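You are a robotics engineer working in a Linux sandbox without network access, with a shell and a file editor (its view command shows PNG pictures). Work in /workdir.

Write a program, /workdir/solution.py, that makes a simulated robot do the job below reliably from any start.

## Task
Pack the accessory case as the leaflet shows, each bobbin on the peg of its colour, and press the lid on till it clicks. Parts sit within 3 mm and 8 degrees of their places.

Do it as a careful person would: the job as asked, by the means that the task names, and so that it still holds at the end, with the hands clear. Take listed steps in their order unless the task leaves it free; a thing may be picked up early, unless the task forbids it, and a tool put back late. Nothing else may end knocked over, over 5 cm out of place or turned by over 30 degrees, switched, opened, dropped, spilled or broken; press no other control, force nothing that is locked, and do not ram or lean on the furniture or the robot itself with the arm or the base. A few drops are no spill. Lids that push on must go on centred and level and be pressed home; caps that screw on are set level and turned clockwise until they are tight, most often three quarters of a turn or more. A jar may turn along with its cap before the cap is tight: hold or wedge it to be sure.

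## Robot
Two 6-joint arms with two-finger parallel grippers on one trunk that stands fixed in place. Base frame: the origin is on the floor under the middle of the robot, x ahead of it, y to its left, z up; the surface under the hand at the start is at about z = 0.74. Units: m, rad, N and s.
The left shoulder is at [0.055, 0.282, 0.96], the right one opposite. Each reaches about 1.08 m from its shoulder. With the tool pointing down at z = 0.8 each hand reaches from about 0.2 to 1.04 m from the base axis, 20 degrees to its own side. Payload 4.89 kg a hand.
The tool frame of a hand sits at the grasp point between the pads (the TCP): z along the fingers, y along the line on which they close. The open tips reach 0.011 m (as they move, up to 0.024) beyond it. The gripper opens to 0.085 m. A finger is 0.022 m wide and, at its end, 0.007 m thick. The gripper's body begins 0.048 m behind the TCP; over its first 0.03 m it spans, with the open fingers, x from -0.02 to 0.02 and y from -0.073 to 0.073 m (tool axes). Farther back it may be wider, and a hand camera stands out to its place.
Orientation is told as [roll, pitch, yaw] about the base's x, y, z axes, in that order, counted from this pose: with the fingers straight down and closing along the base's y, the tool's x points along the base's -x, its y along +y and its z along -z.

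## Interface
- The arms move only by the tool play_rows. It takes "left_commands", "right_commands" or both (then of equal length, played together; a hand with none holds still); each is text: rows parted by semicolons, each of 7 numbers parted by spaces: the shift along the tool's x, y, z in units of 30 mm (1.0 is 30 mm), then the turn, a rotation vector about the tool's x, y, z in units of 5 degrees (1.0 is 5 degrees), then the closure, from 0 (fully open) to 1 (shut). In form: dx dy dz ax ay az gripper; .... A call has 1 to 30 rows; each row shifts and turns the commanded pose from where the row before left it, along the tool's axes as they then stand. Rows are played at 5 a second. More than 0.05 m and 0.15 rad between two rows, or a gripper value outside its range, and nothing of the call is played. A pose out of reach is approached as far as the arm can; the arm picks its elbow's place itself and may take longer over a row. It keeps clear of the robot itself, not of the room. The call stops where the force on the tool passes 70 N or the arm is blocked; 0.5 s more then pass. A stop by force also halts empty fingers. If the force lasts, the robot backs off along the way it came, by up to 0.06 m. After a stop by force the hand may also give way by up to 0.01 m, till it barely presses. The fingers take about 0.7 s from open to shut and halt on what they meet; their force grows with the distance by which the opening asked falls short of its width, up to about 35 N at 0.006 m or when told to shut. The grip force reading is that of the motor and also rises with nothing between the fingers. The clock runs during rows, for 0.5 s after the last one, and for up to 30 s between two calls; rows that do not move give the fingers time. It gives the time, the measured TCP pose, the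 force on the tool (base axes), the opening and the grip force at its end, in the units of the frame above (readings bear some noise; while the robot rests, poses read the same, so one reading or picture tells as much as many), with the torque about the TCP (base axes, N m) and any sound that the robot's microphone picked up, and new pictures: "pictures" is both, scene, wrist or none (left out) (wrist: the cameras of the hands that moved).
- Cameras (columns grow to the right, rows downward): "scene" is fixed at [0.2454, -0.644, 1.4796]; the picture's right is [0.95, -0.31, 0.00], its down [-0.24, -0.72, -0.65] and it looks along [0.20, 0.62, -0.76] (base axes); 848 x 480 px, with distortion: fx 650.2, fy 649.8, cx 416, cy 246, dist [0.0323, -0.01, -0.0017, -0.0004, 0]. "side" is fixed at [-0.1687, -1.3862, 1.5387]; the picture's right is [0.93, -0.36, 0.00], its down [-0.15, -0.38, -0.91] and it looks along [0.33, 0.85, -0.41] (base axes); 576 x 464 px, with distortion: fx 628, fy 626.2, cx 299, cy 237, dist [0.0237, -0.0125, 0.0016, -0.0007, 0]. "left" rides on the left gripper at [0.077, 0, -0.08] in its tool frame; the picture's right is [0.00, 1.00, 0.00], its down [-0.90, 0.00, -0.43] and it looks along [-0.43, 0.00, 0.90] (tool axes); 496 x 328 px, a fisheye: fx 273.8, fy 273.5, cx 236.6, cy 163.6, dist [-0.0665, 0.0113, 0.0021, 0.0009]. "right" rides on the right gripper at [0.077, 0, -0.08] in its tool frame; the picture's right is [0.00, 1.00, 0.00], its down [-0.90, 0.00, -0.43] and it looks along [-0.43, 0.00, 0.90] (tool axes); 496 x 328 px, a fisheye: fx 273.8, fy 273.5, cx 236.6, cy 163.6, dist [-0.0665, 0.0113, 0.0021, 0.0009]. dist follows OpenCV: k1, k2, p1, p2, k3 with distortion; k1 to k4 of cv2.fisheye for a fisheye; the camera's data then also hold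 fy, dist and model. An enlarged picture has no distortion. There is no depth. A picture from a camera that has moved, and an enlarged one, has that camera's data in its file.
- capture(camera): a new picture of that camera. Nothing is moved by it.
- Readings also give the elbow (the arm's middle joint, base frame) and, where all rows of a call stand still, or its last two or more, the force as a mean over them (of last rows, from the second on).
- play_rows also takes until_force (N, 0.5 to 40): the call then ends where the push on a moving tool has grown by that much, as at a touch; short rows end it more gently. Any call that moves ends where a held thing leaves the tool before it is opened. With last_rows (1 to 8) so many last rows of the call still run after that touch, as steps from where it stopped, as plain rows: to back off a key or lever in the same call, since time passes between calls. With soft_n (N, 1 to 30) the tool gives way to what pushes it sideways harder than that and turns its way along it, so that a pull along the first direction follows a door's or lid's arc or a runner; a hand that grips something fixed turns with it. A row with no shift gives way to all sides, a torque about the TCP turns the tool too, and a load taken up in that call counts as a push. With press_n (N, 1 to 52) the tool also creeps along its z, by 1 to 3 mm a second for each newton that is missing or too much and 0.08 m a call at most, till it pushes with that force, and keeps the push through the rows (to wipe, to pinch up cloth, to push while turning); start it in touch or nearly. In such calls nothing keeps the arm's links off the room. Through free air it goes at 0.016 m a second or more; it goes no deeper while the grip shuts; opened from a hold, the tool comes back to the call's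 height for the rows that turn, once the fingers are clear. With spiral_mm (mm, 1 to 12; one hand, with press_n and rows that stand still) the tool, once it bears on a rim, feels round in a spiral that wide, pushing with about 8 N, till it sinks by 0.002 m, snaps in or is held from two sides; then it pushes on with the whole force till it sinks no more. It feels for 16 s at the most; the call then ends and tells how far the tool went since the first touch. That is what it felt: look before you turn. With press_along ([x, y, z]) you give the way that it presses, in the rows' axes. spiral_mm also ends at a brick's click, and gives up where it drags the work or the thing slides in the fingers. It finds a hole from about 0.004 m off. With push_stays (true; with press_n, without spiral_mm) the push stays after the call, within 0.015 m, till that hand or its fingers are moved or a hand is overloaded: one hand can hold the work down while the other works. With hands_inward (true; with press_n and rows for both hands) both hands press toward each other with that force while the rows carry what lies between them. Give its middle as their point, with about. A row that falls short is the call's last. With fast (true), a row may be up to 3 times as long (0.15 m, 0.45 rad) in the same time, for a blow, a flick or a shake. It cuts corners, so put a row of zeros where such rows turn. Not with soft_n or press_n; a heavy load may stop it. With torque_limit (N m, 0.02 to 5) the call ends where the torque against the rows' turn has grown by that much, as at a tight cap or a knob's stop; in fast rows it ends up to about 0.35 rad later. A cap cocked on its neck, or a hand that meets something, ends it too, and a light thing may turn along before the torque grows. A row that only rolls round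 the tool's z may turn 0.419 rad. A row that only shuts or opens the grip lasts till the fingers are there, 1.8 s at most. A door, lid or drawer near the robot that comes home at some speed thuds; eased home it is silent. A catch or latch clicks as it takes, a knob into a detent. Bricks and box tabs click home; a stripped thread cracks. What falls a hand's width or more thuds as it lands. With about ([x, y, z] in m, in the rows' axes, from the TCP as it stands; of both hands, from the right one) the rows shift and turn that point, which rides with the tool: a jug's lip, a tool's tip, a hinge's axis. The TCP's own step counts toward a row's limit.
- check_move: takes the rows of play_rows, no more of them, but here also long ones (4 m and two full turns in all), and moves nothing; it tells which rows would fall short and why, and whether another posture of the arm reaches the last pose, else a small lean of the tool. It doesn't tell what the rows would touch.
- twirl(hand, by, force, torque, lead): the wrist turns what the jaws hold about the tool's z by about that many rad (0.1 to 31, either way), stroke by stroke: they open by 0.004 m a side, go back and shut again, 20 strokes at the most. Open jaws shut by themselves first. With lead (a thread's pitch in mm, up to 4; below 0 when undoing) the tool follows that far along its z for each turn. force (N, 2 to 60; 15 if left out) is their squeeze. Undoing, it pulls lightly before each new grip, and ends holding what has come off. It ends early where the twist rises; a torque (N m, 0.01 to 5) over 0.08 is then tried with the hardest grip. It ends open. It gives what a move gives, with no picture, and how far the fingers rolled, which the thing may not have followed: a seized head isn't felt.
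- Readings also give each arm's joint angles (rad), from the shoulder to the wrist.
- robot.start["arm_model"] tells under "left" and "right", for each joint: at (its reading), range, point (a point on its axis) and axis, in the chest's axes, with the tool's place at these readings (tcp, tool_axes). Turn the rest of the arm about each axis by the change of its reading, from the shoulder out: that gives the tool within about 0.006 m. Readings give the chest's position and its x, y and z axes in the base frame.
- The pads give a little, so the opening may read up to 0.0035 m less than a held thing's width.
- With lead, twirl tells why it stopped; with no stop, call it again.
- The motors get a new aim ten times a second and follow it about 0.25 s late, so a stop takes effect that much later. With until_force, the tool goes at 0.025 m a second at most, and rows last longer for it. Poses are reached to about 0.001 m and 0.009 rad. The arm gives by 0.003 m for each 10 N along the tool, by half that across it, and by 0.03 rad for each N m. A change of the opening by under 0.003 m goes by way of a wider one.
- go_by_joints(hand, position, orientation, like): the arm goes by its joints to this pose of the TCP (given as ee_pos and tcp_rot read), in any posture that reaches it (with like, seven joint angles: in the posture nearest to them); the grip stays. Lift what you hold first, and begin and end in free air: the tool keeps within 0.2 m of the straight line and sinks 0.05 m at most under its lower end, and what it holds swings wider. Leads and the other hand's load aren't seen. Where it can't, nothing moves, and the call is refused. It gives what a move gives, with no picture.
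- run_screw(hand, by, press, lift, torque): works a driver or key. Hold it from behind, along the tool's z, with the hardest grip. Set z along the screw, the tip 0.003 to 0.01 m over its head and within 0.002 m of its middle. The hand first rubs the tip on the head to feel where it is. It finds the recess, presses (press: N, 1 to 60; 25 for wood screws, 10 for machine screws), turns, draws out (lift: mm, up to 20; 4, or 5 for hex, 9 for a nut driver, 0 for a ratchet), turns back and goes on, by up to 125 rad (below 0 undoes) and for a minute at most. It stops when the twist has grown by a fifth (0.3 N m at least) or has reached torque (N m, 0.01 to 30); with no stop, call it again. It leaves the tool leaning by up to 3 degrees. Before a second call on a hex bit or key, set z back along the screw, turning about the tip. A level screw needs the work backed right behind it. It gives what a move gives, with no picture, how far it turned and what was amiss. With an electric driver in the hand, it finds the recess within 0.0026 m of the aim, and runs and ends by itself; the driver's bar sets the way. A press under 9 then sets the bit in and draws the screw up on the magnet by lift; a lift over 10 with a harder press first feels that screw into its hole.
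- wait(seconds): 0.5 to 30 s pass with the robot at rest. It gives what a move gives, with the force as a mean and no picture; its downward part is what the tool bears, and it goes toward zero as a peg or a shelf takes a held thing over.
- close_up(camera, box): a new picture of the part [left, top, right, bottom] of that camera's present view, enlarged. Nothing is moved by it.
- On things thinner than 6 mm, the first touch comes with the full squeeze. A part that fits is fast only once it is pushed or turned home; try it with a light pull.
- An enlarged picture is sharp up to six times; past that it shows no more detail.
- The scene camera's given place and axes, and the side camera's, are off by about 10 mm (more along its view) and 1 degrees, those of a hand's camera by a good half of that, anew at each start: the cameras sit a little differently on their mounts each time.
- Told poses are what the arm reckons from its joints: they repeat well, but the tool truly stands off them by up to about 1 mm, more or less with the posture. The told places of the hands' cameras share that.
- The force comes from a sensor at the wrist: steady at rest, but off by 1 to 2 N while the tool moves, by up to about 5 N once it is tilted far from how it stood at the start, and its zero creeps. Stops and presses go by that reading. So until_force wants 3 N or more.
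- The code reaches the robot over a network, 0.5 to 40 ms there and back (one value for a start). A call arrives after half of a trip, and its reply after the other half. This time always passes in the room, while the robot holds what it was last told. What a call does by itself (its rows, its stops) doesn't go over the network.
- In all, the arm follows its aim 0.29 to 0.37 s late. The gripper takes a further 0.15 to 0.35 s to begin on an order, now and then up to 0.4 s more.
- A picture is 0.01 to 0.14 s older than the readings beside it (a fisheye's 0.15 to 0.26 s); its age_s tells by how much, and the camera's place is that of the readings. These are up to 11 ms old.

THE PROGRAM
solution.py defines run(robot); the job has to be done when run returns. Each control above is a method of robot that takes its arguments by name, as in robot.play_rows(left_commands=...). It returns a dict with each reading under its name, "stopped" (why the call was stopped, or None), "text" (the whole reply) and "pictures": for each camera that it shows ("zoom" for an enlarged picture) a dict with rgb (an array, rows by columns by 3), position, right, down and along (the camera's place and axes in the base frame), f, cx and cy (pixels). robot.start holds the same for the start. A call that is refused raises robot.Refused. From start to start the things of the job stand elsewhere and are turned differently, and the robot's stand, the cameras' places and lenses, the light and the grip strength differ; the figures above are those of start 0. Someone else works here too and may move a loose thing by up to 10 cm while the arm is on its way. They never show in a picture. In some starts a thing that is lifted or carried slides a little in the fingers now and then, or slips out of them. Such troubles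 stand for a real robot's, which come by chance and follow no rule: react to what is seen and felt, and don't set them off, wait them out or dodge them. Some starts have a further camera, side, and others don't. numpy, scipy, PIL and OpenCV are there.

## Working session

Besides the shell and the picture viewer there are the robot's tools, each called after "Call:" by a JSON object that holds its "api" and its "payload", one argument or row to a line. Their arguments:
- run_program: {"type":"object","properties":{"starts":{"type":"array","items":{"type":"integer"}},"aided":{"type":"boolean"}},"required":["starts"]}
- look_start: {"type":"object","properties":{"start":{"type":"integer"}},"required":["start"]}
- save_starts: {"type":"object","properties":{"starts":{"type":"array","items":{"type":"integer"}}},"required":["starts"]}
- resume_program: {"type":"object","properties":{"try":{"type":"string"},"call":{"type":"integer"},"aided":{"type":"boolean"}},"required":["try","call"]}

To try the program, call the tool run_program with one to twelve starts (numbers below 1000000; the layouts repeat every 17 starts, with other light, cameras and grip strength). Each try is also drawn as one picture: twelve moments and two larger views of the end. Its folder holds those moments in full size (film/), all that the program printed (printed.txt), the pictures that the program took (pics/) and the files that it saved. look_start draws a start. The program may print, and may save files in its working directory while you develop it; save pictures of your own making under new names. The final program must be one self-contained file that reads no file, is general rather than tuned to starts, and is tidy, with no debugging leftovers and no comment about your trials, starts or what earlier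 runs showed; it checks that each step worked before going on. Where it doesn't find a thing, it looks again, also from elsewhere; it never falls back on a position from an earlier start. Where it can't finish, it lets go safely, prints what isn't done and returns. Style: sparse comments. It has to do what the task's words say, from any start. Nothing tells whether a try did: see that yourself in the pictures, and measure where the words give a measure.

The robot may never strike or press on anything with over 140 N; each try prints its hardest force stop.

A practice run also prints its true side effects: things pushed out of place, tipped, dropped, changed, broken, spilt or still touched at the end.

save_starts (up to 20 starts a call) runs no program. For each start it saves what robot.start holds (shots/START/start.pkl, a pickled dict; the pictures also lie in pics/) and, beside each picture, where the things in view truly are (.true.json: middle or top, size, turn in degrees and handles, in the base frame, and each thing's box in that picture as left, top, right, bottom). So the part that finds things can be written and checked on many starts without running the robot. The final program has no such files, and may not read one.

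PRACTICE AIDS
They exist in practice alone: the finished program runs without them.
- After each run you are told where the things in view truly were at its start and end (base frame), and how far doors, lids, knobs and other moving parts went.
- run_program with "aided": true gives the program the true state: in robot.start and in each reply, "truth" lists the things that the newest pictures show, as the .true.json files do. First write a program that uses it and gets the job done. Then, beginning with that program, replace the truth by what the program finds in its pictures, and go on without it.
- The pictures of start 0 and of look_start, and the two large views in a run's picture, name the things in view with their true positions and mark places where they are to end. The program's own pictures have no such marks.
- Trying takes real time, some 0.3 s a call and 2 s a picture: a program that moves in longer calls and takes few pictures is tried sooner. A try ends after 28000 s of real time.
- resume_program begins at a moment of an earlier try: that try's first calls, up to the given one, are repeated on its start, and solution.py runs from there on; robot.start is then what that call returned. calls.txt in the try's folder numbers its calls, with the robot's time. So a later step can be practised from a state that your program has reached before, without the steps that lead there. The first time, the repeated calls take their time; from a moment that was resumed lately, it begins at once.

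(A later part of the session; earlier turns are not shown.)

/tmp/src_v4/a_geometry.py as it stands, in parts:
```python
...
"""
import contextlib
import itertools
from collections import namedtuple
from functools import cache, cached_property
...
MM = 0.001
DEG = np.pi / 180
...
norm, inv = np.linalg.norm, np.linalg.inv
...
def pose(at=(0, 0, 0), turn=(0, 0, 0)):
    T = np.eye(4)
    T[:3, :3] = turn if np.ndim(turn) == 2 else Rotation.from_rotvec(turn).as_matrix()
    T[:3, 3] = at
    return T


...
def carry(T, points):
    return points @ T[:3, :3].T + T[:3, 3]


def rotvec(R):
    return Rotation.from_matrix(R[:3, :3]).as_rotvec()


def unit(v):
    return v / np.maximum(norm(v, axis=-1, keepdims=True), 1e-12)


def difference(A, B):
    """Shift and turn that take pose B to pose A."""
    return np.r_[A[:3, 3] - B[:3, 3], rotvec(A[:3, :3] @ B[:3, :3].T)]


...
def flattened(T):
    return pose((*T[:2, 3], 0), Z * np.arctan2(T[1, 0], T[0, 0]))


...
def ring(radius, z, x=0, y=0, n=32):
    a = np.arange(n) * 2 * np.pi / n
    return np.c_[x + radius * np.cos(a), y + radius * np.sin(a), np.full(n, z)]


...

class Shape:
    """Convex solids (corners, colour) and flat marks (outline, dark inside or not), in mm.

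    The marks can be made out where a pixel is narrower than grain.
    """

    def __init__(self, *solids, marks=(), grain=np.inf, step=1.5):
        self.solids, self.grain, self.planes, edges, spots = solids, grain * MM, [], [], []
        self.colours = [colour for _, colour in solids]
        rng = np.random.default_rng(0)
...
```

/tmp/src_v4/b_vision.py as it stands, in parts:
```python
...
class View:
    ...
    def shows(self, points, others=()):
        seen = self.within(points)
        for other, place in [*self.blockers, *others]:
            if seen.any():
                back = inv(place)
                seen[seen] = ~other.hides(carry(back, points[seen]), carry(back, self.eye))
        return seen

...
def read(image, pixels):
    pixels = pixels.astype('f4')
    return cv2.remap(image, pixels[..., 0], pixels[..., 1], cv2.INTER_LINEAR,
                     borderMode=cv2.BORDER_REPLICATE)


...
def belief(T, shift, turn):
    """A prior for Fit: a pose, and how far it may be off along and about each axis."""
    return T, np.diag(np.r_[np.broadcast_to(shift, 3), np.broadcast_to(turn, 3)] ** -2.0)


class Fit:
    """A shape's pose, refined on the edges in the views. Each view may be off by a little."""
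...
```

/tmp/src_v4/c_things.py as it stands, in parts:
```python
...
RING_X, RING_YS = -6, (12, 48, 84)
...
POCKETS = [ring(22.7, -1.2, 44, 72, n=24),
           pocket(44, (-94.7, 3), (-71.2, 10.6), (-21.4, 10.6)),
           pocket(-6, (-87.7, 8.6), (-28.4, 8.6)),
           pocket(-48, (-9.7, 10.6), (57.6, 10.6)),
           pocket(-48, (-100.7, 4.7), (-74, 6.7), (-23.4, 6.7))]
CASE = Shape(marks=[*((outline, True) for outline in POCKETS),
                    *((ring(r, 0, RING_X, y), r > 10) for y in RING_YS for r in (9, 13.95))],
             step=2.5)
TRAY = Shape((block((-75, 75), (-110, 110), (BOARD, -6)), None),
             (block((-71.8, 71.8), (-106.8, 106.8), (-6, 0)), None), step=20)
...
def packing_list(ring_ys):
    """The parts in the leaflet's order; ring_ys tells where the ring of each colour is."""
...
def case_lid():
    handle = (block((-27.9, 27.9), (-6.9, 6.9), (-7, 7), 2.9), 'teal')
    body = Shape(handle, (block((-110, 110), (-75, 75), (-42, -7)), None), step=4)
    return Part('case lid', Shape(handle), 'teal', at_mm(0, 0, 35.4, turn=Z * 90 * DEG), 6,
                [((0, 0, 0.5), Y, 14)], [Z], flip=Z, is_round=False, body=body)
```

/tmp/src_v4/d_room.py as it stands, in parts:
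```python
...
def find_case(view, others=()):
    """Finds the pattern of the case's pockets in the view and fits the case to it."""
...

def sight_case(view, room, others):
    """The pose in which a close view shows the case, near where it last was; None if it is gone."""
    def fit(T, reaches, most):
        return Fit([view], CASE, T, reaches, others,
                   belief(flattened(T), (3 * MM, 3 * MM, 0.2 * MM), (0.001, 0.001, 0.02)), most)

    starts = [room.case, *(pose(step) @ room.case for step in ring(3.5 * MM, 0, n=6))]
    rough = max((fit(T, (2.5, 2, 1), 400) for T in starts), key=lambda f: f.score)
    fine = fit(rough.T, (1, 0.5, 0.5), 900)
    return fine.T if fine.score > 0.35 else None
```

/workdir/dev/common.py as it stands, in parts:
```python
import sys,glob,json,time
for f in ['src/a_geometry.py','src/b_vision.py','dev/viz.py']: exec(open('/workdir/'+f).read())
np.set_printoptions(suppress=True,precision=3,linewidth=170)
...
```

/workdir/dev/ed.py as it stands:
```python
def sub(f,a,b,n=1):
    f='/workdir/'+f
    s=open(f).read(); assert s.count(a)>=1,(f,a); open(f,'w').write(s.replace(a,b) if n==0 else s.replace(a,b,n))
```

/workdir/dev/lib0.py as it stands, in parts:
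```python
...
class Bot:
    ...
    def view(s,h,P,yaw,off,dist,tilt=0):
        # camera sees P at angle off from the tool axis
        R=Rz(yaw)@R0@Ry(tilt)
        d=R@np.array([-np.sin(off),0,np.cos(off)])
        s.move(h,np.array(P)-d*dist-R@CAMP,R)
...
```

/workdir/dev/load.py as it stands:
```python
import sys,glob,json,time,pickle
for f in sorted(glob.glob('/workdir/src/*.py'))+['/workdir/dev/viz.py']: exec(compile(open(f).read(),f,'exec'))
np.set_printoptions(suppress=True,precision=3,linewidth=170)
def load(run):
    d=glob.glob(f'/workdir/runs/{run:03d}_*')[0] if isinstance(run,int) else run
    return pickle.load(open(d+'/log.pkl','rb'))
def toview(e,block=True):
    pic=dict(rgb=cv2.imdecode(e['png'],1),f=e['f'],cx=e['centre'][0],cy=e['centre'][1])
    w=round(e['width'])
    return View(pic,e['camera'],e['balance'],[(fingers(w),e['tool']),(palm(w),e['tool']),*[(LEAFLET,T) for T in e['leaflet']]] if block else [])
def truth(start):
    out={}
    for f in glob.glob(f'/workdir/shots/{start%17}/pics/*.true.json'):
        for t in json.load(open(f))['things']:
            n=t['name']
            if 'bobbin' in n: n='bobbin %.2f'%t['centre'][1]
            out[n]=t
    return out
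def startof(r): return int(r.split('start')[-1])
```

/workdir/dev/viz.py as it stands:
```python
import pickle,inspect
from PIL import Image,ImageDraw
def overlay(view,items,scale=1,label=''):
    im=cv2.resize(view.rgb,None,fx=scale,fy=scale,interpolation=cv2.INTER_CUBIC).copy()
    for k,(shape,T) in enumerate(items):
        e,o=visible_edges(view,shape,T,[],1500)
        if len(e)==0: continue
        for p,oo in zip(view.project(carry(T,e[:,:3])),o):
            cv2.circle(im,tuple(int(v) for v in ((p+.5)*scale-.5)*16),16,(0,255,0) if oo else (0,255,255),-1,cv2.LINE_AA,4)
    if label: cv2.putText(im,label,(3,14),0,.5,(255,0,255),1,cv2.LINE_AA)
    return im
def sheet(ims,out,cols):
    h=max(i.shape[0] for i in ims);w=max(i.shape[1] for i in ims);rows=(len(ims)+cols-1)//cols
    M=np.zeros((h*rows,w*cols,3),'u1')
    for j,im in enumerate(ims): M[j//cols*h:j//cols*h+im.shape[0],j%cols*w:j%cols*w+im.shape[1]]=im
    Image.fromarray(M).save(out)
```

View /workdir/view/a.png

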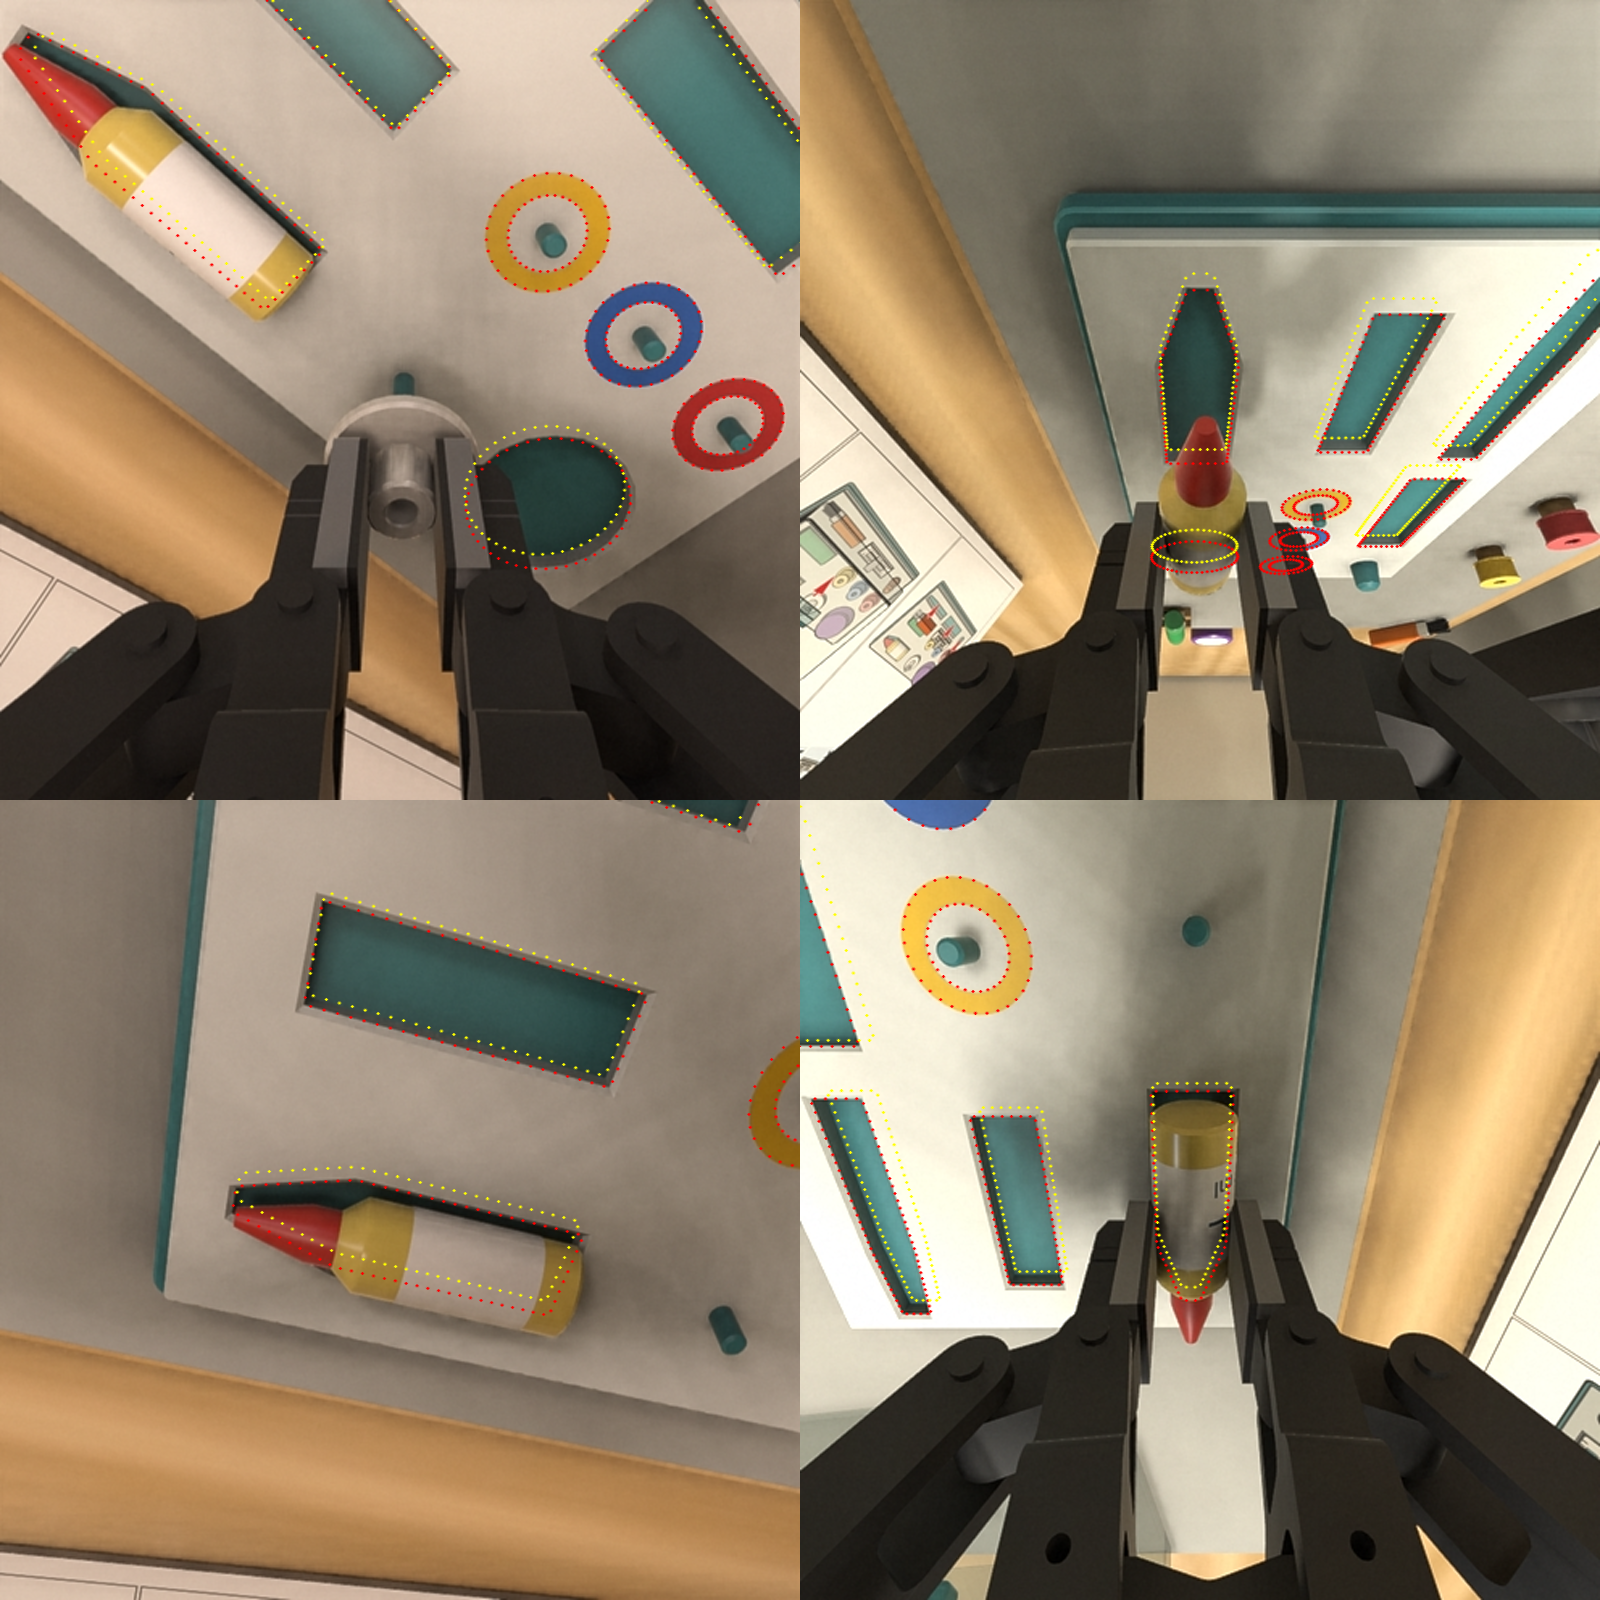

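```bash
cd /workdir; cat > dev/t_case.py <<'EOF'
# scatter of sight_case variants over logged align views
exec(open('/workdir/dev/load.py').read())
import copy
np.set_printoptions(precision=1)
PARTS={p.name:p for p in [case_lid(),*packing_list(dict(yellow=12,blue=48,red=84))]}
def grown(o,by):
    n=unit(np.cross(np.roll(o,-1,0)-o,Z)); m=np.roll(n,1,0)
    return o+by*(n+m)/(1+(n*m).sum(1,keepdims=True))+by*Z
rings=[(ring(r, 0, RING_X, y), r > 10) for y in RING_YS for r in (9, 13.95)]
BOTH=Shape(marks=[*((o,True) for o in POCKETS),*((grown(o,1.2),True) for o in POCKETS),*rings],step=2.5)
def visible(shape,view,case,others,margin):
    s=copy.copy(shape); e=shape.edges
    out=np.cross(e[:,3:6],Z)*e[:,13:]
    keep=view.shows(carry(case,e[:,:3]),others)
    if margin:
        for k in (-1,1): keep&=view.shows(carry(case,e[:,:3]+k*margin*MM*out),others)
    toward=unit(carry(inv(case),view.eye)-e[:,:3])
    keep&=(e[:,2]>-0.5*MM)|((toward*unit(Z-out)).sum(1)>0.05)
    s.edges=e[keep]
    return s
def variant(shape,pre,dz,tilt,margin=0):
    def f(view,case,others):
        sh,oth=(visible(shape,view,case,others,margin),()) if pre else (shape,others)
        def fit(T,reaches,most,dz,tilt):
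            return Fit([view],sh,T,reaches,oth,belief(flattened(T),(3*MM,3*MM,dz*MM),(tilt,tilt,0.02)),most)
        starts=[case,*(pose(step)@case for step in ring(3.5*MM,0,n=6))]
        rough=max((fit(T,(2.5,2,1),400,dz,tilt) for T in starts),key=lambda f:f.score)
        fine=fit(rough.T,(1,.5,.5),900,dz,tilt)
        return fine.T,fine.score
    return f
V={'old':variant(CASE,0,.2,.001),'pre':variant(CASE,1,.2,.001),'both':variant(BOTH,1,.2,.001),'bothz':variant(BOTH,1,1,.004),'bothzm':variant(BOTH,1,1,.004,0.5),'prez':variant(CASE,1,1,.004)}
if __name__=='__main__':
  out={}
  rng=np.random.default_rng(0)
  for run in sorted(r for a in sys.argv[2:] for r in glob.glob('runs/'+a+'*')):
    D=load(run);L=D['log'];n={}
    for i,e in enumerate(L):
        if 'align' not in e['by'][:3] or not any(k=='case' for k,_ in e['fits']): continue
        part=e['load'][0]; n[part]=n.get(part,0)+1
        if n[part]>3: continue
        v=toview(e)
        seat=D['seats'].get(part,PARTS[part].seat)
        err=pose((*rng.normal(0,1*MM,2),0),Z*rng.normal(0,.2*DEG))
        oth=[(PARTS[k].shape,err@A if abs(A[0,3])<.08 and abs(A[1,3])<.115 else A) for k,A in e['things'].items() if A is not None]+[(PARTS[part].shape,e['tool']@e['load'][1])]
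        for name,f in V.items():
            T,s=f(v,err@e['tray'],oth)
            out.setdefault(name,{}).setdefault((run[5:],part),[]).append(np.r_[((T@seat)-seat)[:3,3]*1e3,rotvec(T)/DEG,s,i])
  pickle.dump(out,open(sys.argv[1],'wb'))
EOF
cat > dev/t_case_sum.py <<'EOF'
import pickle,sys,numpy as np
np.set_printoptions(suppress=True,precision=2,linewidth=170)
out={}
for f in sys.argv[1:]:
    for k,v in pickle.load(open(f,'rb')).items(): out.setdefault(k,{}).update(v)
for name,d in out.items():
    print(name)
    for part in dict.fromkeys(p for _,p in d):
        rows=[np.array(v) for (r,p),v in d.items() if p==part and len(v)>1]
        diffs=np.vstack([np.diff(r,axis=0) for r in rows]); a=np.vstack(rows)
        print('  %-18s rms'%part,np.sqrt((diffs[:,:6]**2).mean(0)),'max',abs(diffs[:,:3]).max(0),'med',np.median(a[:,:3],0),'score %.2f %.2f'%(np.median(a[:,6]),a[:,6].min()))
EOF
export OMP_NUM_THREADS=1; time (timeout 560 python dev/t_case.py /tmp/c1.pkl 011_start35 011_start38 011_start39 011_start41 & timeout 560 python dev/t_case.py /tmp/c2.pkl 011_start50 011_start46 011_start43 011_start66; wait); python dev/t_case_sum.py /tmp/c1.pkl /tmp/c2.pkl
```

```text
old
  oil dropper        rms [0.18 0.43 0.08 0.01 0.01 0.14] max [0.38 1.09 0.16] med [ 0.11  0.58 -0.  ] score 0.91 0.76
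  spool stopper      rms [0.12 0.12 0.06 0.   0.   0.03] max [0.2  0.21 0.1 ] med [ 0.27  0.38 -0.01] score 0.96 0.92
  tape measure       rms [0.2  0.14 0.07 0.01 0.   0.03] max [0.29 0.24 0.12] med [0.11 0.45 0.02] score 0.91 0.87
  yellow bobbin      rms [0.19 0.19 0.03 0.   0.   0.01] max [0.42 0.32 0.05] med [ 0.05  0.29 -0.07] score 0.88 0.82
  blue bobbin        rms [0.15 0.21 0.04 0.   0.   0.02] max [0.31 0.4  0.06] med [ 0.04  0.34 -0.05] score 0.90 0.85
  red bobbin         rms [0.2  0.19 0.04 0.   0.   0.03] max [0.33 0.3  0.06] med [-0.11  0.28 -0.06] score 0.88 0.79
  needle tube        rms [0.17 0.12 0.05 0.   0.   0.02] max [0.27 0.28 0.07] med [ 0.1  -0.21 -0.12] score 0.86 0.79
  cleaning brush     rms [0.58 0.32 0.05 0.   0.   0.4 ] max [1.66 0.74 0.1 ] med [ 0.   -0.12  0.03] score 0.75 0.64
  buttonhole slide   rms [0.27 0.23 0.04 0.   0.   0.49] max [0.53 0.4  0.06] med [ 0.06  0.34 -0.02] score 0.73 0.60
  copper thimble     rms [0.27 0.41 0.03 0.   0.   0.19] max [0.63 1.   0.06] med [-0.15  0.27 -0.01] score 0.59 0.52
  case lid           rms [1.71 2.33 0.05 0.   0.   0.2 ] max [2.43 5.7  0.12] med [ 0.67 -0.23  0.08] score 0.62 0.47
pre
  oil dropper        rms [0.15 0.38 0.07 0.01 0.01 0.15] max [0.38 0.84 0.13] med [ 0.11  0.46 -0.04] score 0.92 0.84
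  spool stopper      rms [0.12 0.12 0.06 0.   0.   0.03] max [0.2  0.21 0.1 ] med [ 0.27  0.38 -0.02] score 0.95 0.92
  tape measure       rms [0.2  0.13 0.07 0.01 0.   0.03] max [0.29 0.24 0.11] med [0.11 0.45 0.02] score 0.90 0.87
  yellow bobbin      rms [0.19 0.18 0.03 0.01 0.   0.02] max [0.41 0.32 0.05] med [ 0.05  0.29 -0.06] score 0.88 0.80
  blue bobbin        rms [0.15 0.2  0.04 0.   0.   0.02] max [0.32 0.38 0.06] med [ 0.05  0.33 -0.06] score 0.89 0.85
  red bobbin         rms [0.18 0.18 0.04 0.   0.   0.04] max [0.28 0.27 0.08] med [-0.11  0.27 -0.07] score 0.89 0.83
  needle tube        rms [0.18 0.12 0.05 0.   0.   0.02] max [0.33 0.27 0.06] med [ 0.06 -0.21 -0.12] score 0.86 0.77
  cleaning brush     rms [0.18 0.17 0.03 0.   0.   0.08] max [0.35 0.3  0.06] med [-0.01 -0.09  0.01] score 0.77 0.69
  buttonhole slide   rms [0.26 0.27 0.03 0.   0.   0.07] max [0.51 0.53 0.05] med [-0.01  0.38  0.  ] score 0.78 0.59
  copper thimble     rms [0.15 0.16 0.02 0.   0.   0.07] max [0.24 0.3  0.02] med [-0.12  0.28 -0.02] score 0.60 0.52
  case lid           rms [0.37 0.24 0.04 0.   0.   0.19] max [1.25 0.43 0.14] med [ 0.78 -0.32  0.06] score 0.58 0.51
both
  oil dropper        rms [0.2  0.35 0.1  0.02 0.01 0.13] max [0.48 0.97 0.22] med [ 0.06  0.76 -0.  ] score 0.77 0.67
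  spool stopper      rms [0.13 0.12 0.06 0.01 0.   0.02] max [0.19 0.22 0.1 ] med [0.28 0.4  0.01] score 0.84 0.77
  tape measure       rms [0.2  0.13 0.08 0.01 0.   0.02] max [0.29 0.3  0.15] med [0.11 0.45 0.05] score 0.83 0.79
  yellow bobbin      rms [0.19 0.15 0.06 0.   0.   0.02] max [0.4  0.26 0.12] med [ 0.07  0.35 -0.12] score 0.78 0.70
  blue bobbin        rms [0.15 0.2  0.06 0.   0.   0.02] max [0.31 0.37 0.09] med [ 0.01  0.35 -0.06] score 0.78 0.73
  red bobbin         rms [0.17 0.18 0.05 0.   0.   0.04] max [0.28 0.26 0.08] med [-0.12  0.29 -0.06] score 0.81 0.75
  needle tube        rms [0.2  0.13 0.06 0.01 0.   0.04] max [0.42 0.24 0.09] med [ 0.18 -0.21 -0.07] score 0.68 0.58
  cleaning brush     rms [0.2  0.16 0.03 0.   0.   0.09] max [0.37 0.26 0.05] med [ 0.16 -0.25 -0.01] score 0.63 0.49
  buttonhole slide   rms [0.22 0.28 0.06 0.   0.   0.02] max [0.41 0.47 0.11] med [0.04 0.38 0.03] score 0.78 0.65
  copper thimble     rms [0.14 0.18 0.04 0.   0.   0.02] max [0.24 0.36 0.08] med [-0.06  0.3   0.01] score 0.75 0.69
  case lid           rms [0.13 0.22 0.06 0.   0.   0.04] max [0.22 0.61 0.11] med [0.07 0.21 0.01] score 0.62 0.51
bothz
  oil dropper        rms [0.2  0.38 0.27 0.14 0.04 0.07] max [0.51 0.94 0.6 ] med [0.06 0.6  0.09] score 0.77 0.68
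  spool stopper      rms [0.13 0.13 0.12 0.03 0.02 0.01] max [0.2  0.24 0.23] med [0.29 0.37 0.03] score 0.85 0.78
  tape measure       rms [0.19 0.15 0.13 0.01 0.02 0.02] max [0.27 0.37 0.22] med [0.09 0.47 0.17] score 0.85 0.79
  yellow bobbin      rms [0.17 0.13 0.14 0.02 0.02 0.02] max [0.39 0.23 0.28] med [-0.    0.37 -0.24] score 0.78 0.70
  blue bobbin        rms [0.15 0.2  0.12 0.01 0.01 0.02] max [0.31 0.37 0.21] med [-0.09  0.35 -0.13] score 0.78 0.73
  red bobbin         rms [0.16 0.18 0.13 0.02 0.01 0.03] max [0.26 0.26 0.17] med [-0.16  0.34 -0.12] score 0.81 0.78
  needle tube        rms [0.2  0.12 0.22 0.04 0.03 0.04] max [0.45 0.24 0.4 ] med [ 0.16 -0.3  -0.2 ] score 0.69 0.62
  cleaning brush     rms [0.18 0.15 0.14 0.02 0.03 0.08] max [0.29 0.21 0.24] med [ 0.23 -0.28 -0.07] score 0.63 0.49
  buttonhole slide   rms [0.2  0.26 0.19 0.04 0.03 0.04] max [0.36 0.46 0.34] med [0.05 0.38 0.09] score 0.78 0.66
  copper thimble     rms [0.14 0.17 0.18 0.01 0.01 0.02] max [0.23 0.37 0.42] med [-0.1   0.28  0.06] score 0.76 0.69
  case lid           rms [0.13 0.22 0.22 0.03 0.02 0.04] max [0.2  0.65 0.41] med [0.09 0.21 0.02] score 0.62 0.54
bothzm
  oil dropper        rms [0.2  0.39 0.27 0.14 0.04 0.07] max [0.52 0.96 0.59] med [0.06 0.62 0.09] score 0.78 0.69
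  spool stopper      rms [0.13 0.13 0.12 0.02 0.02 0.01] max [0.21 0.24 0.22] med [0.29 0.37 0.04] score 0.87 0.78
  tape measure       rms [0.19 0.15 0.13 0.01 0.02 0.02] max [0.27 0.36 0.22] med [0.09 0.47 0.16] score 0.85 0.79
  yellow bobbin      rms [0.18 0.13 0.12 0.01 0.02 0.02] max [0.39 0.23 0.2 ] med [ 0.    0.37 -0.27] score 0.79 0.70
  blue bobbin        rms [0.15 0.2  0.12 0.01 0.01 0.02] max [0.31 0.38 0.2 ] med [-0.09  0.34 -0.12] score 0.80 0.73
  red bobbin         rms [0.16 0.18 0.15 0.02 0.01 0.02] max [0.29 0.26 0.19] med [-0.16  0.34 -0.14] score 0.82 0.79
  needle tube        rms [0.19 0.13 0.18 0.04 0.03 0.03] max [0.42 0.24 0.35] med [ 0.15 -0.3  -0.21] score 0.69 0.62
  cleaning brush     rms [0.26 0.15 0.13 0.02 0.03 0.12] max [0.49 0.27 0.28] med [ 0.24 -0.23  0.  ] score 0.65 0.52
  buttonhole slide   rms [0.2  0.23 0.17 0.04 0.01 0.03] max [0.43 0.31 0.3 ] med [0.06 0.39 0.05] score 0.80 0.68
  copper thimble     rms [0.14 0.17 0.19 0.01 0.01 0.03] max [0.24 0.37 0.43] med [-0.03  0.29  0.05] score 0.91 0.77
  case lid           rms [0.13 0.22 0.2  0.03 0.02 0.03] max [0.2  0.66 0.36] med [0.1  0.2  0.04] score 0.70 0.61
prez
  oil dropper        rms [0.18 0.33 0.26 0.09 0.06 0.13] max [0.44 0.72 0.53] med [ 0.06  0.61 -0.12] score 0.92 0.84
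  spool stopper      rms [0.13 0.12 0.16 0.03 0.03 0.03] max [0.2  0.21 0.36] med [ 0.3   0.33 -0.1 ] score 0.96 0.92
  tape measure       rms [0.19 0.15 0.14 0.02 0.02 0.02] max [0.27 0.35 0.22] med [0.1  0.45 0.05] score 0.91 0.88
  yellow bobbin      rms [0.18 0.16 0.12 0.03 0.02 0.02] max [0.4  0.26 0.19] med [-0.03  0.39 -0.3 ] score 0.90 0.85
  blue bobbin        rms [0.15 0.2  0.12 0.02 0.02 0.02] max [0.32 0.36 0.21] med [-0.07  0.36 -0.23] score 0.90 0.86
  red bobbin         rms [0.16 0.18 0.16 0.02 0.02 0.03] max [0.3  0.27 0.27] med [-0.16  0.34 -0.22] score 0.90 0.86
  needle tube        rms [0.25 0.12 0.32 0.03 0.03 0.03] max [0.59 0.28 0.79] med [ 0.03 -0.31 -0.39] score 0.89 0.82
  cleaning brush     rms [0.16 0.19 0.3  0.03 0.02 0.11] max [0.4  0.31 0.51] med [-0.12 -0.06  0.06] score 0.78 0.71
  buttonhole slide   rms [0.4  0.36 0.6  0.05 0.03 0.31] max [0.62 0.6  1.23] med [0.04 0.37 0.  ] score 0.79 0.62
  copper thimble     rms [0.12 0.13 0.24 0.01 0.   0.12] max [0.2  0.22 0.48] med [-0.21  0.35 -0.24] score 0.61 0.52
  case lid           rms [0.3  0.38 0.79 0.05 0.03 0.09] max [0.9  1.25 2.6 ] med [ 0.86 -0.42  0.59] score 0.62 0.50
real	0m43.517s
user	1m24.566s
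sys	0m0.473s
```

```bash
cd /workdir; cat > /tmp/e.py <<'EOF'
exec(open('dev/ed.py').read())
sub('src/a_geometry.py','import contextlib\n','import contextlib\nimport copy\n')
sub('src/a_geometry.py','''class Shape:
''','''def chamfer(outline):
    """The upper edge of the bevel that rises from a sunken outline."""
    after = unit(np.cross(np.roll(outline, -1, 0) - outline, Z))
    before = np.roll(after, 1, 0)
    return outline - outline[:, 2:] * ((before + after) / (1 + (before * after).sum(1, keepdims=True)) + Z)


class Shape:
''')
sub('src/c_things.py','''CASE = Shape(marks=[*((outline, True) for outline in POCKETS),
                    *((ring(r, 0, RING_X, y), r > 10) for y in RING_YS for r in (9, 13.95))],
             step=2.5)
''','''MARKS = [*((outline, True) for outline in POCKETS),
         *((ring(r, 0, RING_X, y), r > 10) for y in RING_YS for r in (9, 13.95))]
CASE = Shape(marks=MARKS, step=2.5)
CASE_CLOSE_UP = Shape(marks=MARKS + [(chamfer(outline), True) for outline in POCKETS], step=2.5)
''')
s=open('src/d_room.py').read()
i=s.index('def sight_case(')
s=s[:i]+'''def sight_case(view, room, others):
    """The pose in which a close view shows the case, near where it last was; None if it is gone."""
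    def fit(T, reaches, most):
        prior = belief(flattened(T), (3 * MM, 3 * MM, MM), (0.004, 0.004, 0.02))
        return Fit([view], shown, T, reaches, prior=prior, most=most)

    shown = copy.copy(CASE_CLOSE_UP)
    points, out = shown.edges[:, :3], np.cross(shown.edges[:, 3:6], Z) * shown.edges[:, 13:]
    plain = [view.shows(carry(room.case, points + aside * MM * out), others) for aside in (-0.5, 0, 0.5)]
    facing = (unit(carry(inv(room.case), view.eye) - points) * unit(Z - out)).sum(1) > 0.05
    shown.edges = shown.edges[np.all(plain, axis=0) & (facing | (points[:, 2] > -0.5 * MM))]
    starts = [room.case, *(pose(step) @ room.case for step in ring(3.5 * MM, 0, n=6))]
    rough = max((fit(T, (2.5, 2, 1), 400) for T in starts), key=lambda fit: fit.score)
    fine = fit(rough.T, (1, 0.5, 0.5), 900)
    return fine.T if fine.score > 0.35 else None
'''
open('src/d_room.py','w').write(s)
EOF
python /tmp/e.py
cat > dev/t_case2.py <<'EOF'
# sight_case from wrong starting poses: scores of right and wrong fits
exec(open('/workdir/dev/load.py').read())
np.set_printoptions(precision=2)
PARTS={p.name:p for p in [case_lid(),*packing_list(dict(yellow=12,blue=48,red=84))]}
F0=Fit; last=[]
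class Fit(F0):
    def __init__(s,*a,**k): F0.__init__(s,*a,**k); last[:]=[s]
class R: pass
rng=np.random.default_rng(0); out=[]
for run in sorted(r for a in sys.argv[2:] for r in glob.glob('runs/'+a+'*')):
    D=load(run);L=D['log']
    for i,e in enumerate(L):
        if not any(k=='case' for k,_ in e['fits']) or i>150: continue
        v=toview(e); kind=e['by'][1] if e['by'][1]!='look' else e['by'][3]
        for size in (0,3,6,10,20,40):
            a=rng.uniform(0,2*np.pi)
            err=pose((size*MM*np.cos(a),size*MM*np.sin(a),0),Z*rng.normal(0,.1*size*DEG))
            oth=[(PARTS[k].shape,err@A if abs(A[0,3])<.08 and abs(A[1,3])<.115 else A) for k,A in e['things'].items() if A is not None]
            if e['load']: oth.append((PARTS[e['load'][0]].shape,e['tool']@e['load'][1]))
            r=R(); r.case=err@e['tray']
            sight_case(v,r,oth); f=last[0]
            if size==0: ref=f.T
            out.append((run[5:],i,kind,e['part'],size,norm((f.T-ref)[:3,3])*1e3,f.score))
pickle.dump(out,open(sys.argv[1],'wb'))
EOF
cat > dev/t_case2_sum.py <<'EOF'
import pickle,sys,numpy as np
np.set_printoptions(suppress=True,precision=2,linewidth=170)
out=[x for f in sys.argv[1:] for x in pickle.load(open(f,'rb'))]
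for kind in sorted({x[2] for x in out}):
    for size in (0,3,6,10,20,40):
        a=np.array([x[5:] for x in out if x[2]==kind and x[4]==size])
        ok=a[:,0]<1
        print(kind,size,'n',len(a),'right %d'%ok.sum(),np.percentile(a[ok,1],[0,5,50]) if ok.any() else '','wrong',np.percentile(a[~ok,1],[50,90,100]) if (~ok).any() else '')
for x in sorted((x for x in out if x[5]>1),key=lambda x:-x[6])[:25]: print(*x[:5],'%.1f %.2f'%x[5:])
for x in sorted((x for x in out if x[4]==0),key=lambda x:x[6])[:10]: print(*x[:5],'%.1f %.2f'%x[5:])
EOF
export OMP_NUM_THREADS=1; time (timeout 560 python dev/t_case2.py /tmp/c1.pkl 011_start35 011_start38 011_start39 011_start41 011_start45 & timeout 560 python dev/t_case2.py /tmp/c2.pkl 011_start50 011_start46 011_start43 011_start66; wait); python dev/t_case2_sum.py /tmp/c1.pkl /tmp/c2.pkl
```

```text
align 0 n 260 right 260 [0.51 0.65 0.76] wrong 
align 3 n 260 right 260 [0.5  0.64 0.76] wrong 
align 6 n 260 right 255 [0.51 0.64 0.75] wrong [0.32 0.42 0.42]
align 10 n 260 right 63 [0.36 0.57 0.75] wrong [0.26 0.46 0.59]
align 20 n 260 right 0  wrong [0.12 0.35 0.52]
align 40 n 260 right 0  wrong [0.09 0.2  0.47]
examine 0 n 110 right 110 [0.69 0.73 0.86] wrong 
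examine 3 n 110 right 110 [0.69 0.73 0.86] wrong 
examine 6 n 110 right 108 [0.7  0.73 0.85] wrong [0.72 0.74 0.75]
examine 10 n 110 right 20 [0.48 0.57 0.76] wrong [0.28 0.55 0.74]
examine 20 n 110 right 0  wrong [0.09 0.27 0.36]
examine 40 n 110 right 0  wrong [0.09 0.23 0.69]
pack 0 n 94 right 94 [0.74 0.8  0.89] wrong 
pack 3 n 94 right 94 [0.72 0.8  0.89] wrong 
pack 6 n 94 right 90 [0.75 0.77 0.89] wrong [0.48 0.67 0.75]
pack 10 n 94 right 22 [0.34 0.48 0.85] wrong [0.24 0.56 0.64]
pack 20 n 94 right 0  wrong [0.1  0.28 0.57]
pack 40 n 94 right 0  wrong [0.09 0.19 0.62]
strays 0 n 16 right 16 [0.77 0.77 0.83] wrong 
strays 3 n 16 right 16 [0.77 0.77 0.83] wrong 
strays 6 n 16 right 16 [0.77 0.78 0.83] wrong 
strays 10 n 16 right 3 [0.68 0.69 0.76] wrong [0.44 0.55 0.64]
strays 20 n 16 right 0  wrong [0.14 0.23 0.39]
strays 40 n 16 right 0  wrong [0.12 0.2  0.28]
011_start66 100 pack cleaning brush 6 1.3 0.75
011_start50 79 examine needle tube 6 1.0 0.75
011_start38 28 examine oil dropper 10 1.1 0.74
011_start50 88 examine cleaning brush 10 1.3 0.73
011_start45 43 examine oil dropper 6 1.4 0.70
011_start46 42 examine tape measure 40 36.1 0.69
011_start38 21 examine oil dropper 10 1.3 0.69
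011_start45 43 examine oil dropper 10 1.3 0.67
011_start38 85 pack needle tube 10 2.6 0.64
011_start38 120 strays copper thimble 10 1.1 0.64
011_start46 86 pack cleaning brush 10 5.0 0.64
011_start66 122 examine cleaning brush 10 3.6 0.63
011_start43 23 pack oil dropper 10 4.5 0.63
011_start43 81 pack needle tube 10 3.2 0.63
011_start43 45 pack tape measure 40 35.9 0.62
011_start39 24 pack oil dropper 10 1.3 0.61
011_start45 98 examine spool stopper 10 1.7 0.61
011_start66 101 examine cleaning brush 10 3.3 0.59
011_start41 19 align oil dropper 10 1.2 0.59
011_start39 85 pack cleaning brush 10 5.4 0.58
011_start41 91 align buttonhole slide 10 4.2 0.58
011_start38 55 examine yellow bobbin 10 1.1 0.58
011_start41 75 examine needle tube 10 2.0 0.57
011_start45 42 pack oil dropper 10 4.4 0.57
011_start46 86 pack cleaning brush 20 14.4 0.57
011_start35 83 align cleaning brush 0 0.0 0.51
011_start35 90 align cleaning brush 0 0.0 0.55
011_start41 82 align cleaning brush 0 0.0 0.61
011_start43 87 align cleaning brush 0 0.0 0.62
011_start66 128 align case lid 0 0.0 0.62
011_start41 113 align case lid 0 0.0 0.62
011_start35 74 align needle tube 0 0.0 0.62
011_start41 80 align cleaning brush 0 0.0 0.62
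011_start38 91 align cleaning brush 0 0.0 0.63
011_start41 111 align case lid 0 0.0 0.63
real	2m8.566s
user	3m38.071s
sys	0m0.223s
```

```bash
cd /workdir; cat > dev/t_moved.py <<'EOF'
exec(open('/workdir/dev/load.py').read())
import os
np.set_printoptions(precision=1)
for run in sorted(glob.glob('runs/0*')):
    if not os.path.exists(run+'/log.pkl') or run[5:8]=='012': continue
    try: D=load(run)
    except Exception as e: continue
    if not isinstance(D,dict) or 'log' not in D: continue
    L=D['log']; tr=truth(startof(run)); seen=set(); msg=[]
    for e in L:
        if 'things' in e and 'by' in e and 'pick' in e['by'][:3] and e['part'] not in seen and e['things'].get(e['part']) is not None:
            seen.add(e['part']); p=(e['case']@e['things'][e['part']])[:3,3]
            c=[np.array(t['centre']) for n,t in tr.items() if n==e['part'] or ('bobbin' in n and 'bobbin' in e['part'])]
            if c:
                d=min(norm((p-x)[:2]) for x in c)
                if d>0.008: msg.append('%s %.0f'%(e['part'],d*1e3))
    big=max((norm(e['tray'][:2,3]) for e in L if 'tray' in e),default=0)
    print(run[5:],len(seen),'tray %.1f'%(big*1e3),msg)
EOF
OMP_NUM_THREADS=1 timeout 500 python dev/t_moved.py 2>&1 | tail -50; grep -l 'has moved' runs/*/trace.txt; grep -h 'left the tool' runs/*/trace.txt | grep '!!' | wc -l; grep -l 'left the tool' runs/*/trace.txt
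```

```text
005_start0 0 tray 0.0 []
006_start17 0 tray 0.0 []
006_start18 0 tray 0.0 []
006_start19 0 tray 0.0 []
006_start20 0 tray 0.0 []
006_start21 0 tray 0.0 []
006_start22 0 tray 0.0 []
007_start17 0 tray 0.0 []
007_start19 0 tray 0.0 []
007_start20 0 tray 0.0 []
007_start23 0 tray 0.0 []
007_start24 0 tray 0.0 []
007_start25 0 tray 0.0 []
007_start26 0 tray 0.0 []
007_start27 0 tray 0.0 []
007_start28 0 tray 0.0 []
007_start29 0 tray 0.0 []
007_start32 0 tray 0.0 []
007_start33 0 tray 0.0 []
008_start18 11 tray 0.0 []
008_start24 11 tray 0.0 []
010_start34 11 tray 1.7 []
010_start36 11 tray 1.2 []
010_start37 11 tray 1.8 []
010_start40 9 tray 1.6 []
010_start44 11 tray 1.1 []
010_start49 6 tray 1.0 []
011_start35 11 tray 1.7 []
011_start38 11 tray 1.8 []
011_start39 11 tray 1.7 []
011_start41 11 tray 1.4 []
011_start42 11 tray 4.9 []
011_start43 11 tray 1.8 []
011_start45 2 tray 11.3 []
011_start46 11 tray 6.4 []
011_start47 11 tray 1.2 []
011_start48 11 tray 2.5 []
011_start50 11 tray 3.2 []
011_start66 11 tray 1.7 []
runs/010_start34/trace.txt
runs/010_start36/trace.txt
runs/010_start37/trace.txt
runs/010_start44/trace.txt
4
runs/010_start37/trace.txt
runs/011_start35/trace.txt
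runs/011_start39/trace.txt
runs/011_start43/trace.txt
runs/011_start46/trace.txt
```

```bash
cd /workdir; cat > dev/t_fc.py <<'EOF'
exec(open('/workdir/dev/load.py').read())
np.set_printoptions(precision=1)
for run in sorted(glob.glob('runs/011*')):
    L=load(run)['log']
    for i,e in enumerate(L):
        if 'strays' in e['by']:
            f=find_case(toview(e)); print(run[5:],i,difference(f.T,e['tray'])[:3]*1e3,difference(f.T,e['tray'])[3:]/DEG,'%.2f'%f.score)
EOF
OMP_NUM_THREADS=1 timeout 500 python dev/t_fc.py; grep -B8 -A40 'left the tool' runs/011_start39/trace.txt | sed -E "s/ +/ /g; s/\[ /[/g" | grep -v -E "until_force': 5} . None| pic " | cut -c1-170 | head -60
```

```text
011_start35 115 [1.6 1.4 4.8] [1.4 0.8 0.3] 0.44
011_start35 116 [ 0.4 -0.7  2.5] [-0.9 -1.  -0.2] 0.39
011_start38 120 [-1.7 -0.3  5.3] [ 0.8 -0.7  0.3] 0.40
011_start38 121 [0.6 0.2 1.8] [ 1.6  1.  -0.3] 0.44
011_start39 105 [0.9 0.9 5.7] [-0.   0.4  0.3] 0.39
011_start39 106 [ 0.  -0.5  0.9] [-0.3 -0.7 -0.4] 0.44
011_start41 103 [0.7 0.7 3.7] [ 0.3  2.6 -0.4] 0.40
011_start41 104 [ 0.4 -0.1  4.8] [ 1.8 -4.1  1.3] 0.34
011_start42 105 [-0.5 -1.   5.4] [ 3.  -2.1  1.3] 0.40
011_start42 106 [-0.9  0.5  4.4] [ 0.4  1.5 -0.3] 0.44
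011_start43 110 [-2.3 -0.7  5.6] [ 1.8 -2.6  0.2] 0.40
011_start43 111 [ 0.6 -0.1  3.4] [-0.1  2.4  0.3] 0.42
011_start46 106 [2.3 0.1 4.7] [ 2.1  0.2 -0.6] 0.39
011_start46 107 [-1.4 -0.4  4.9] [-2.4  1.1 -0.6] 0.38
011_start47 103 [-0.8 -0.8  5.5] [ 2.5 -2.3  1. ] 0.39
011_start47 104 [0.7 0.9 4.4] [-0.   1.9  0.2] 0.41
011_start48 103 [-1.7  0.4  3.9] [0.9 0.8 0.2] 0.41
011_start48 104 [0.7 0.1 3.5] [0.3 1.5 0.1] 0.38
011_start50 107 [ 1.1 -1.6  3.7] [ 2.6  0.5 -0.8] 0.39
011_start50 108 [-1.2 -0.4  4.5] [ 2.9 -2.6  0.3] 0.40
011_start66 120 [-1.  -0.5  4.9] [ 1.5 -3.6  0.8] 0.42
011_start66 121 [0.4 0.6 3.9] [0.4 1.9 0.2] 0.41
 168.4 pick fit score 0.75 0.74 [-0.3 0.2 0.1]mm [0.4 0. -0.6]deg 
 177.0 -> grip asked 5.0 width 14.1 force 18.0
 177.0 place None
 181.0 -> sight_held score 0.27 [1.3 0.2 26.1]mm [-0.2 9.6 0.1]deg
 181.0 !! align Setback('the spool stopper is not seen in the fingers')
 182.8 -> play {} | stopped in row 1 (right hand): the held thing left the tool; the commanded pose is now the measured one | at [44.1 16. 61.8] F[-0.1 -0.1 0.3] w6.1 | [
 182.8 -> grip asked 5.0 width 6.1 force 0.0
 182.8 recover 
 184.1 -> grip asked 5.0 width 6.1 force 0.0
 185.8 -> grip asked 21.0 width 20.8 force 0.0
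 188.3 locate spool stopper
 191.3 -> sight_case [0. 0.3 -0. ]mm [-0. 0. 0.1]deg
 191.3 -> sight spool stopper n1 merit 0.53 [44.3 16.6 7.9] z[-1 -1 100]
 198.2 -> sight_case [-0. -0.2 -0.1]mm [0. 0. 0.]deg
 198.2 -> sight spool stopper n2 merit 0.54 [44. 16.2 8.8] z[-1 0 100]
 209.3 -> sight_case [-0.3 0. -0.1]mm [-0. -0. 0.1]deg
 209.3 -> sight spool stopper n3 merit 0.54 [44. 16.1 8.8] z[0 0 100]
 209.3 -> is_seated True spool stopper [0.3 0. 0.3]mm [-0.3 -0.1 -0. ]deg
 209.3 pack tape measure
 209.3 locate tape measure
 217.1 -> sight tape measure n1 merit 0.71 [-25.6 346.1 -19. ] z[0 0 100]
 222.2 -> sight tape measure n2 merit 0.74 [-25.6 346.1 -18.9] z[0 0 100]
 222.2 -> is_seated False tape measure [-69.2 274. -21.4]mm [-0. 0. -0.]deg
 222.2 pick [-25.6 346.1 -18.9] z[0 0 100]
 227.1 -> approach right w44 seat tool [-28. 341.9 2.4] z[13 22 -97]
 227.1 pick fit score 0.79 0.77 [-0.3 -0.1 -0.3]mm [-0.2 0.2 0.5]deg 
 236.1 -> grip asked 35.0 width 44.2 force 20.3
 236.1 place None
 240.3 -> sight_held score 0.88 [0.4 0.1 0.6]mm [-0.2 0.1 -0.6]deg
 240.3 -> sight_case [-0.3 0.4 -0.1]mm [-0. 0. 0.1]deg
 240.3 -> align [0.3 0.4 0.6]mm [0.1 -0.1 0. ]deg goal [41.4 68.3 24.4] z[13 23 -97]
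 243.3 -> sight_held score 0.85 [0.1 -0. -0.1]mm [-0.2 0.1 -0.9]deg
 243.3 -> sight_case [0. 0.4 -0.1]mm [-0. 0. 0.1]deg
 243.3 -> align [0.3 0.1 -0. ]mm [0.1 -0. 0. ]deg goal [41.7 68.4 24.3] z[13 23 -96]
```

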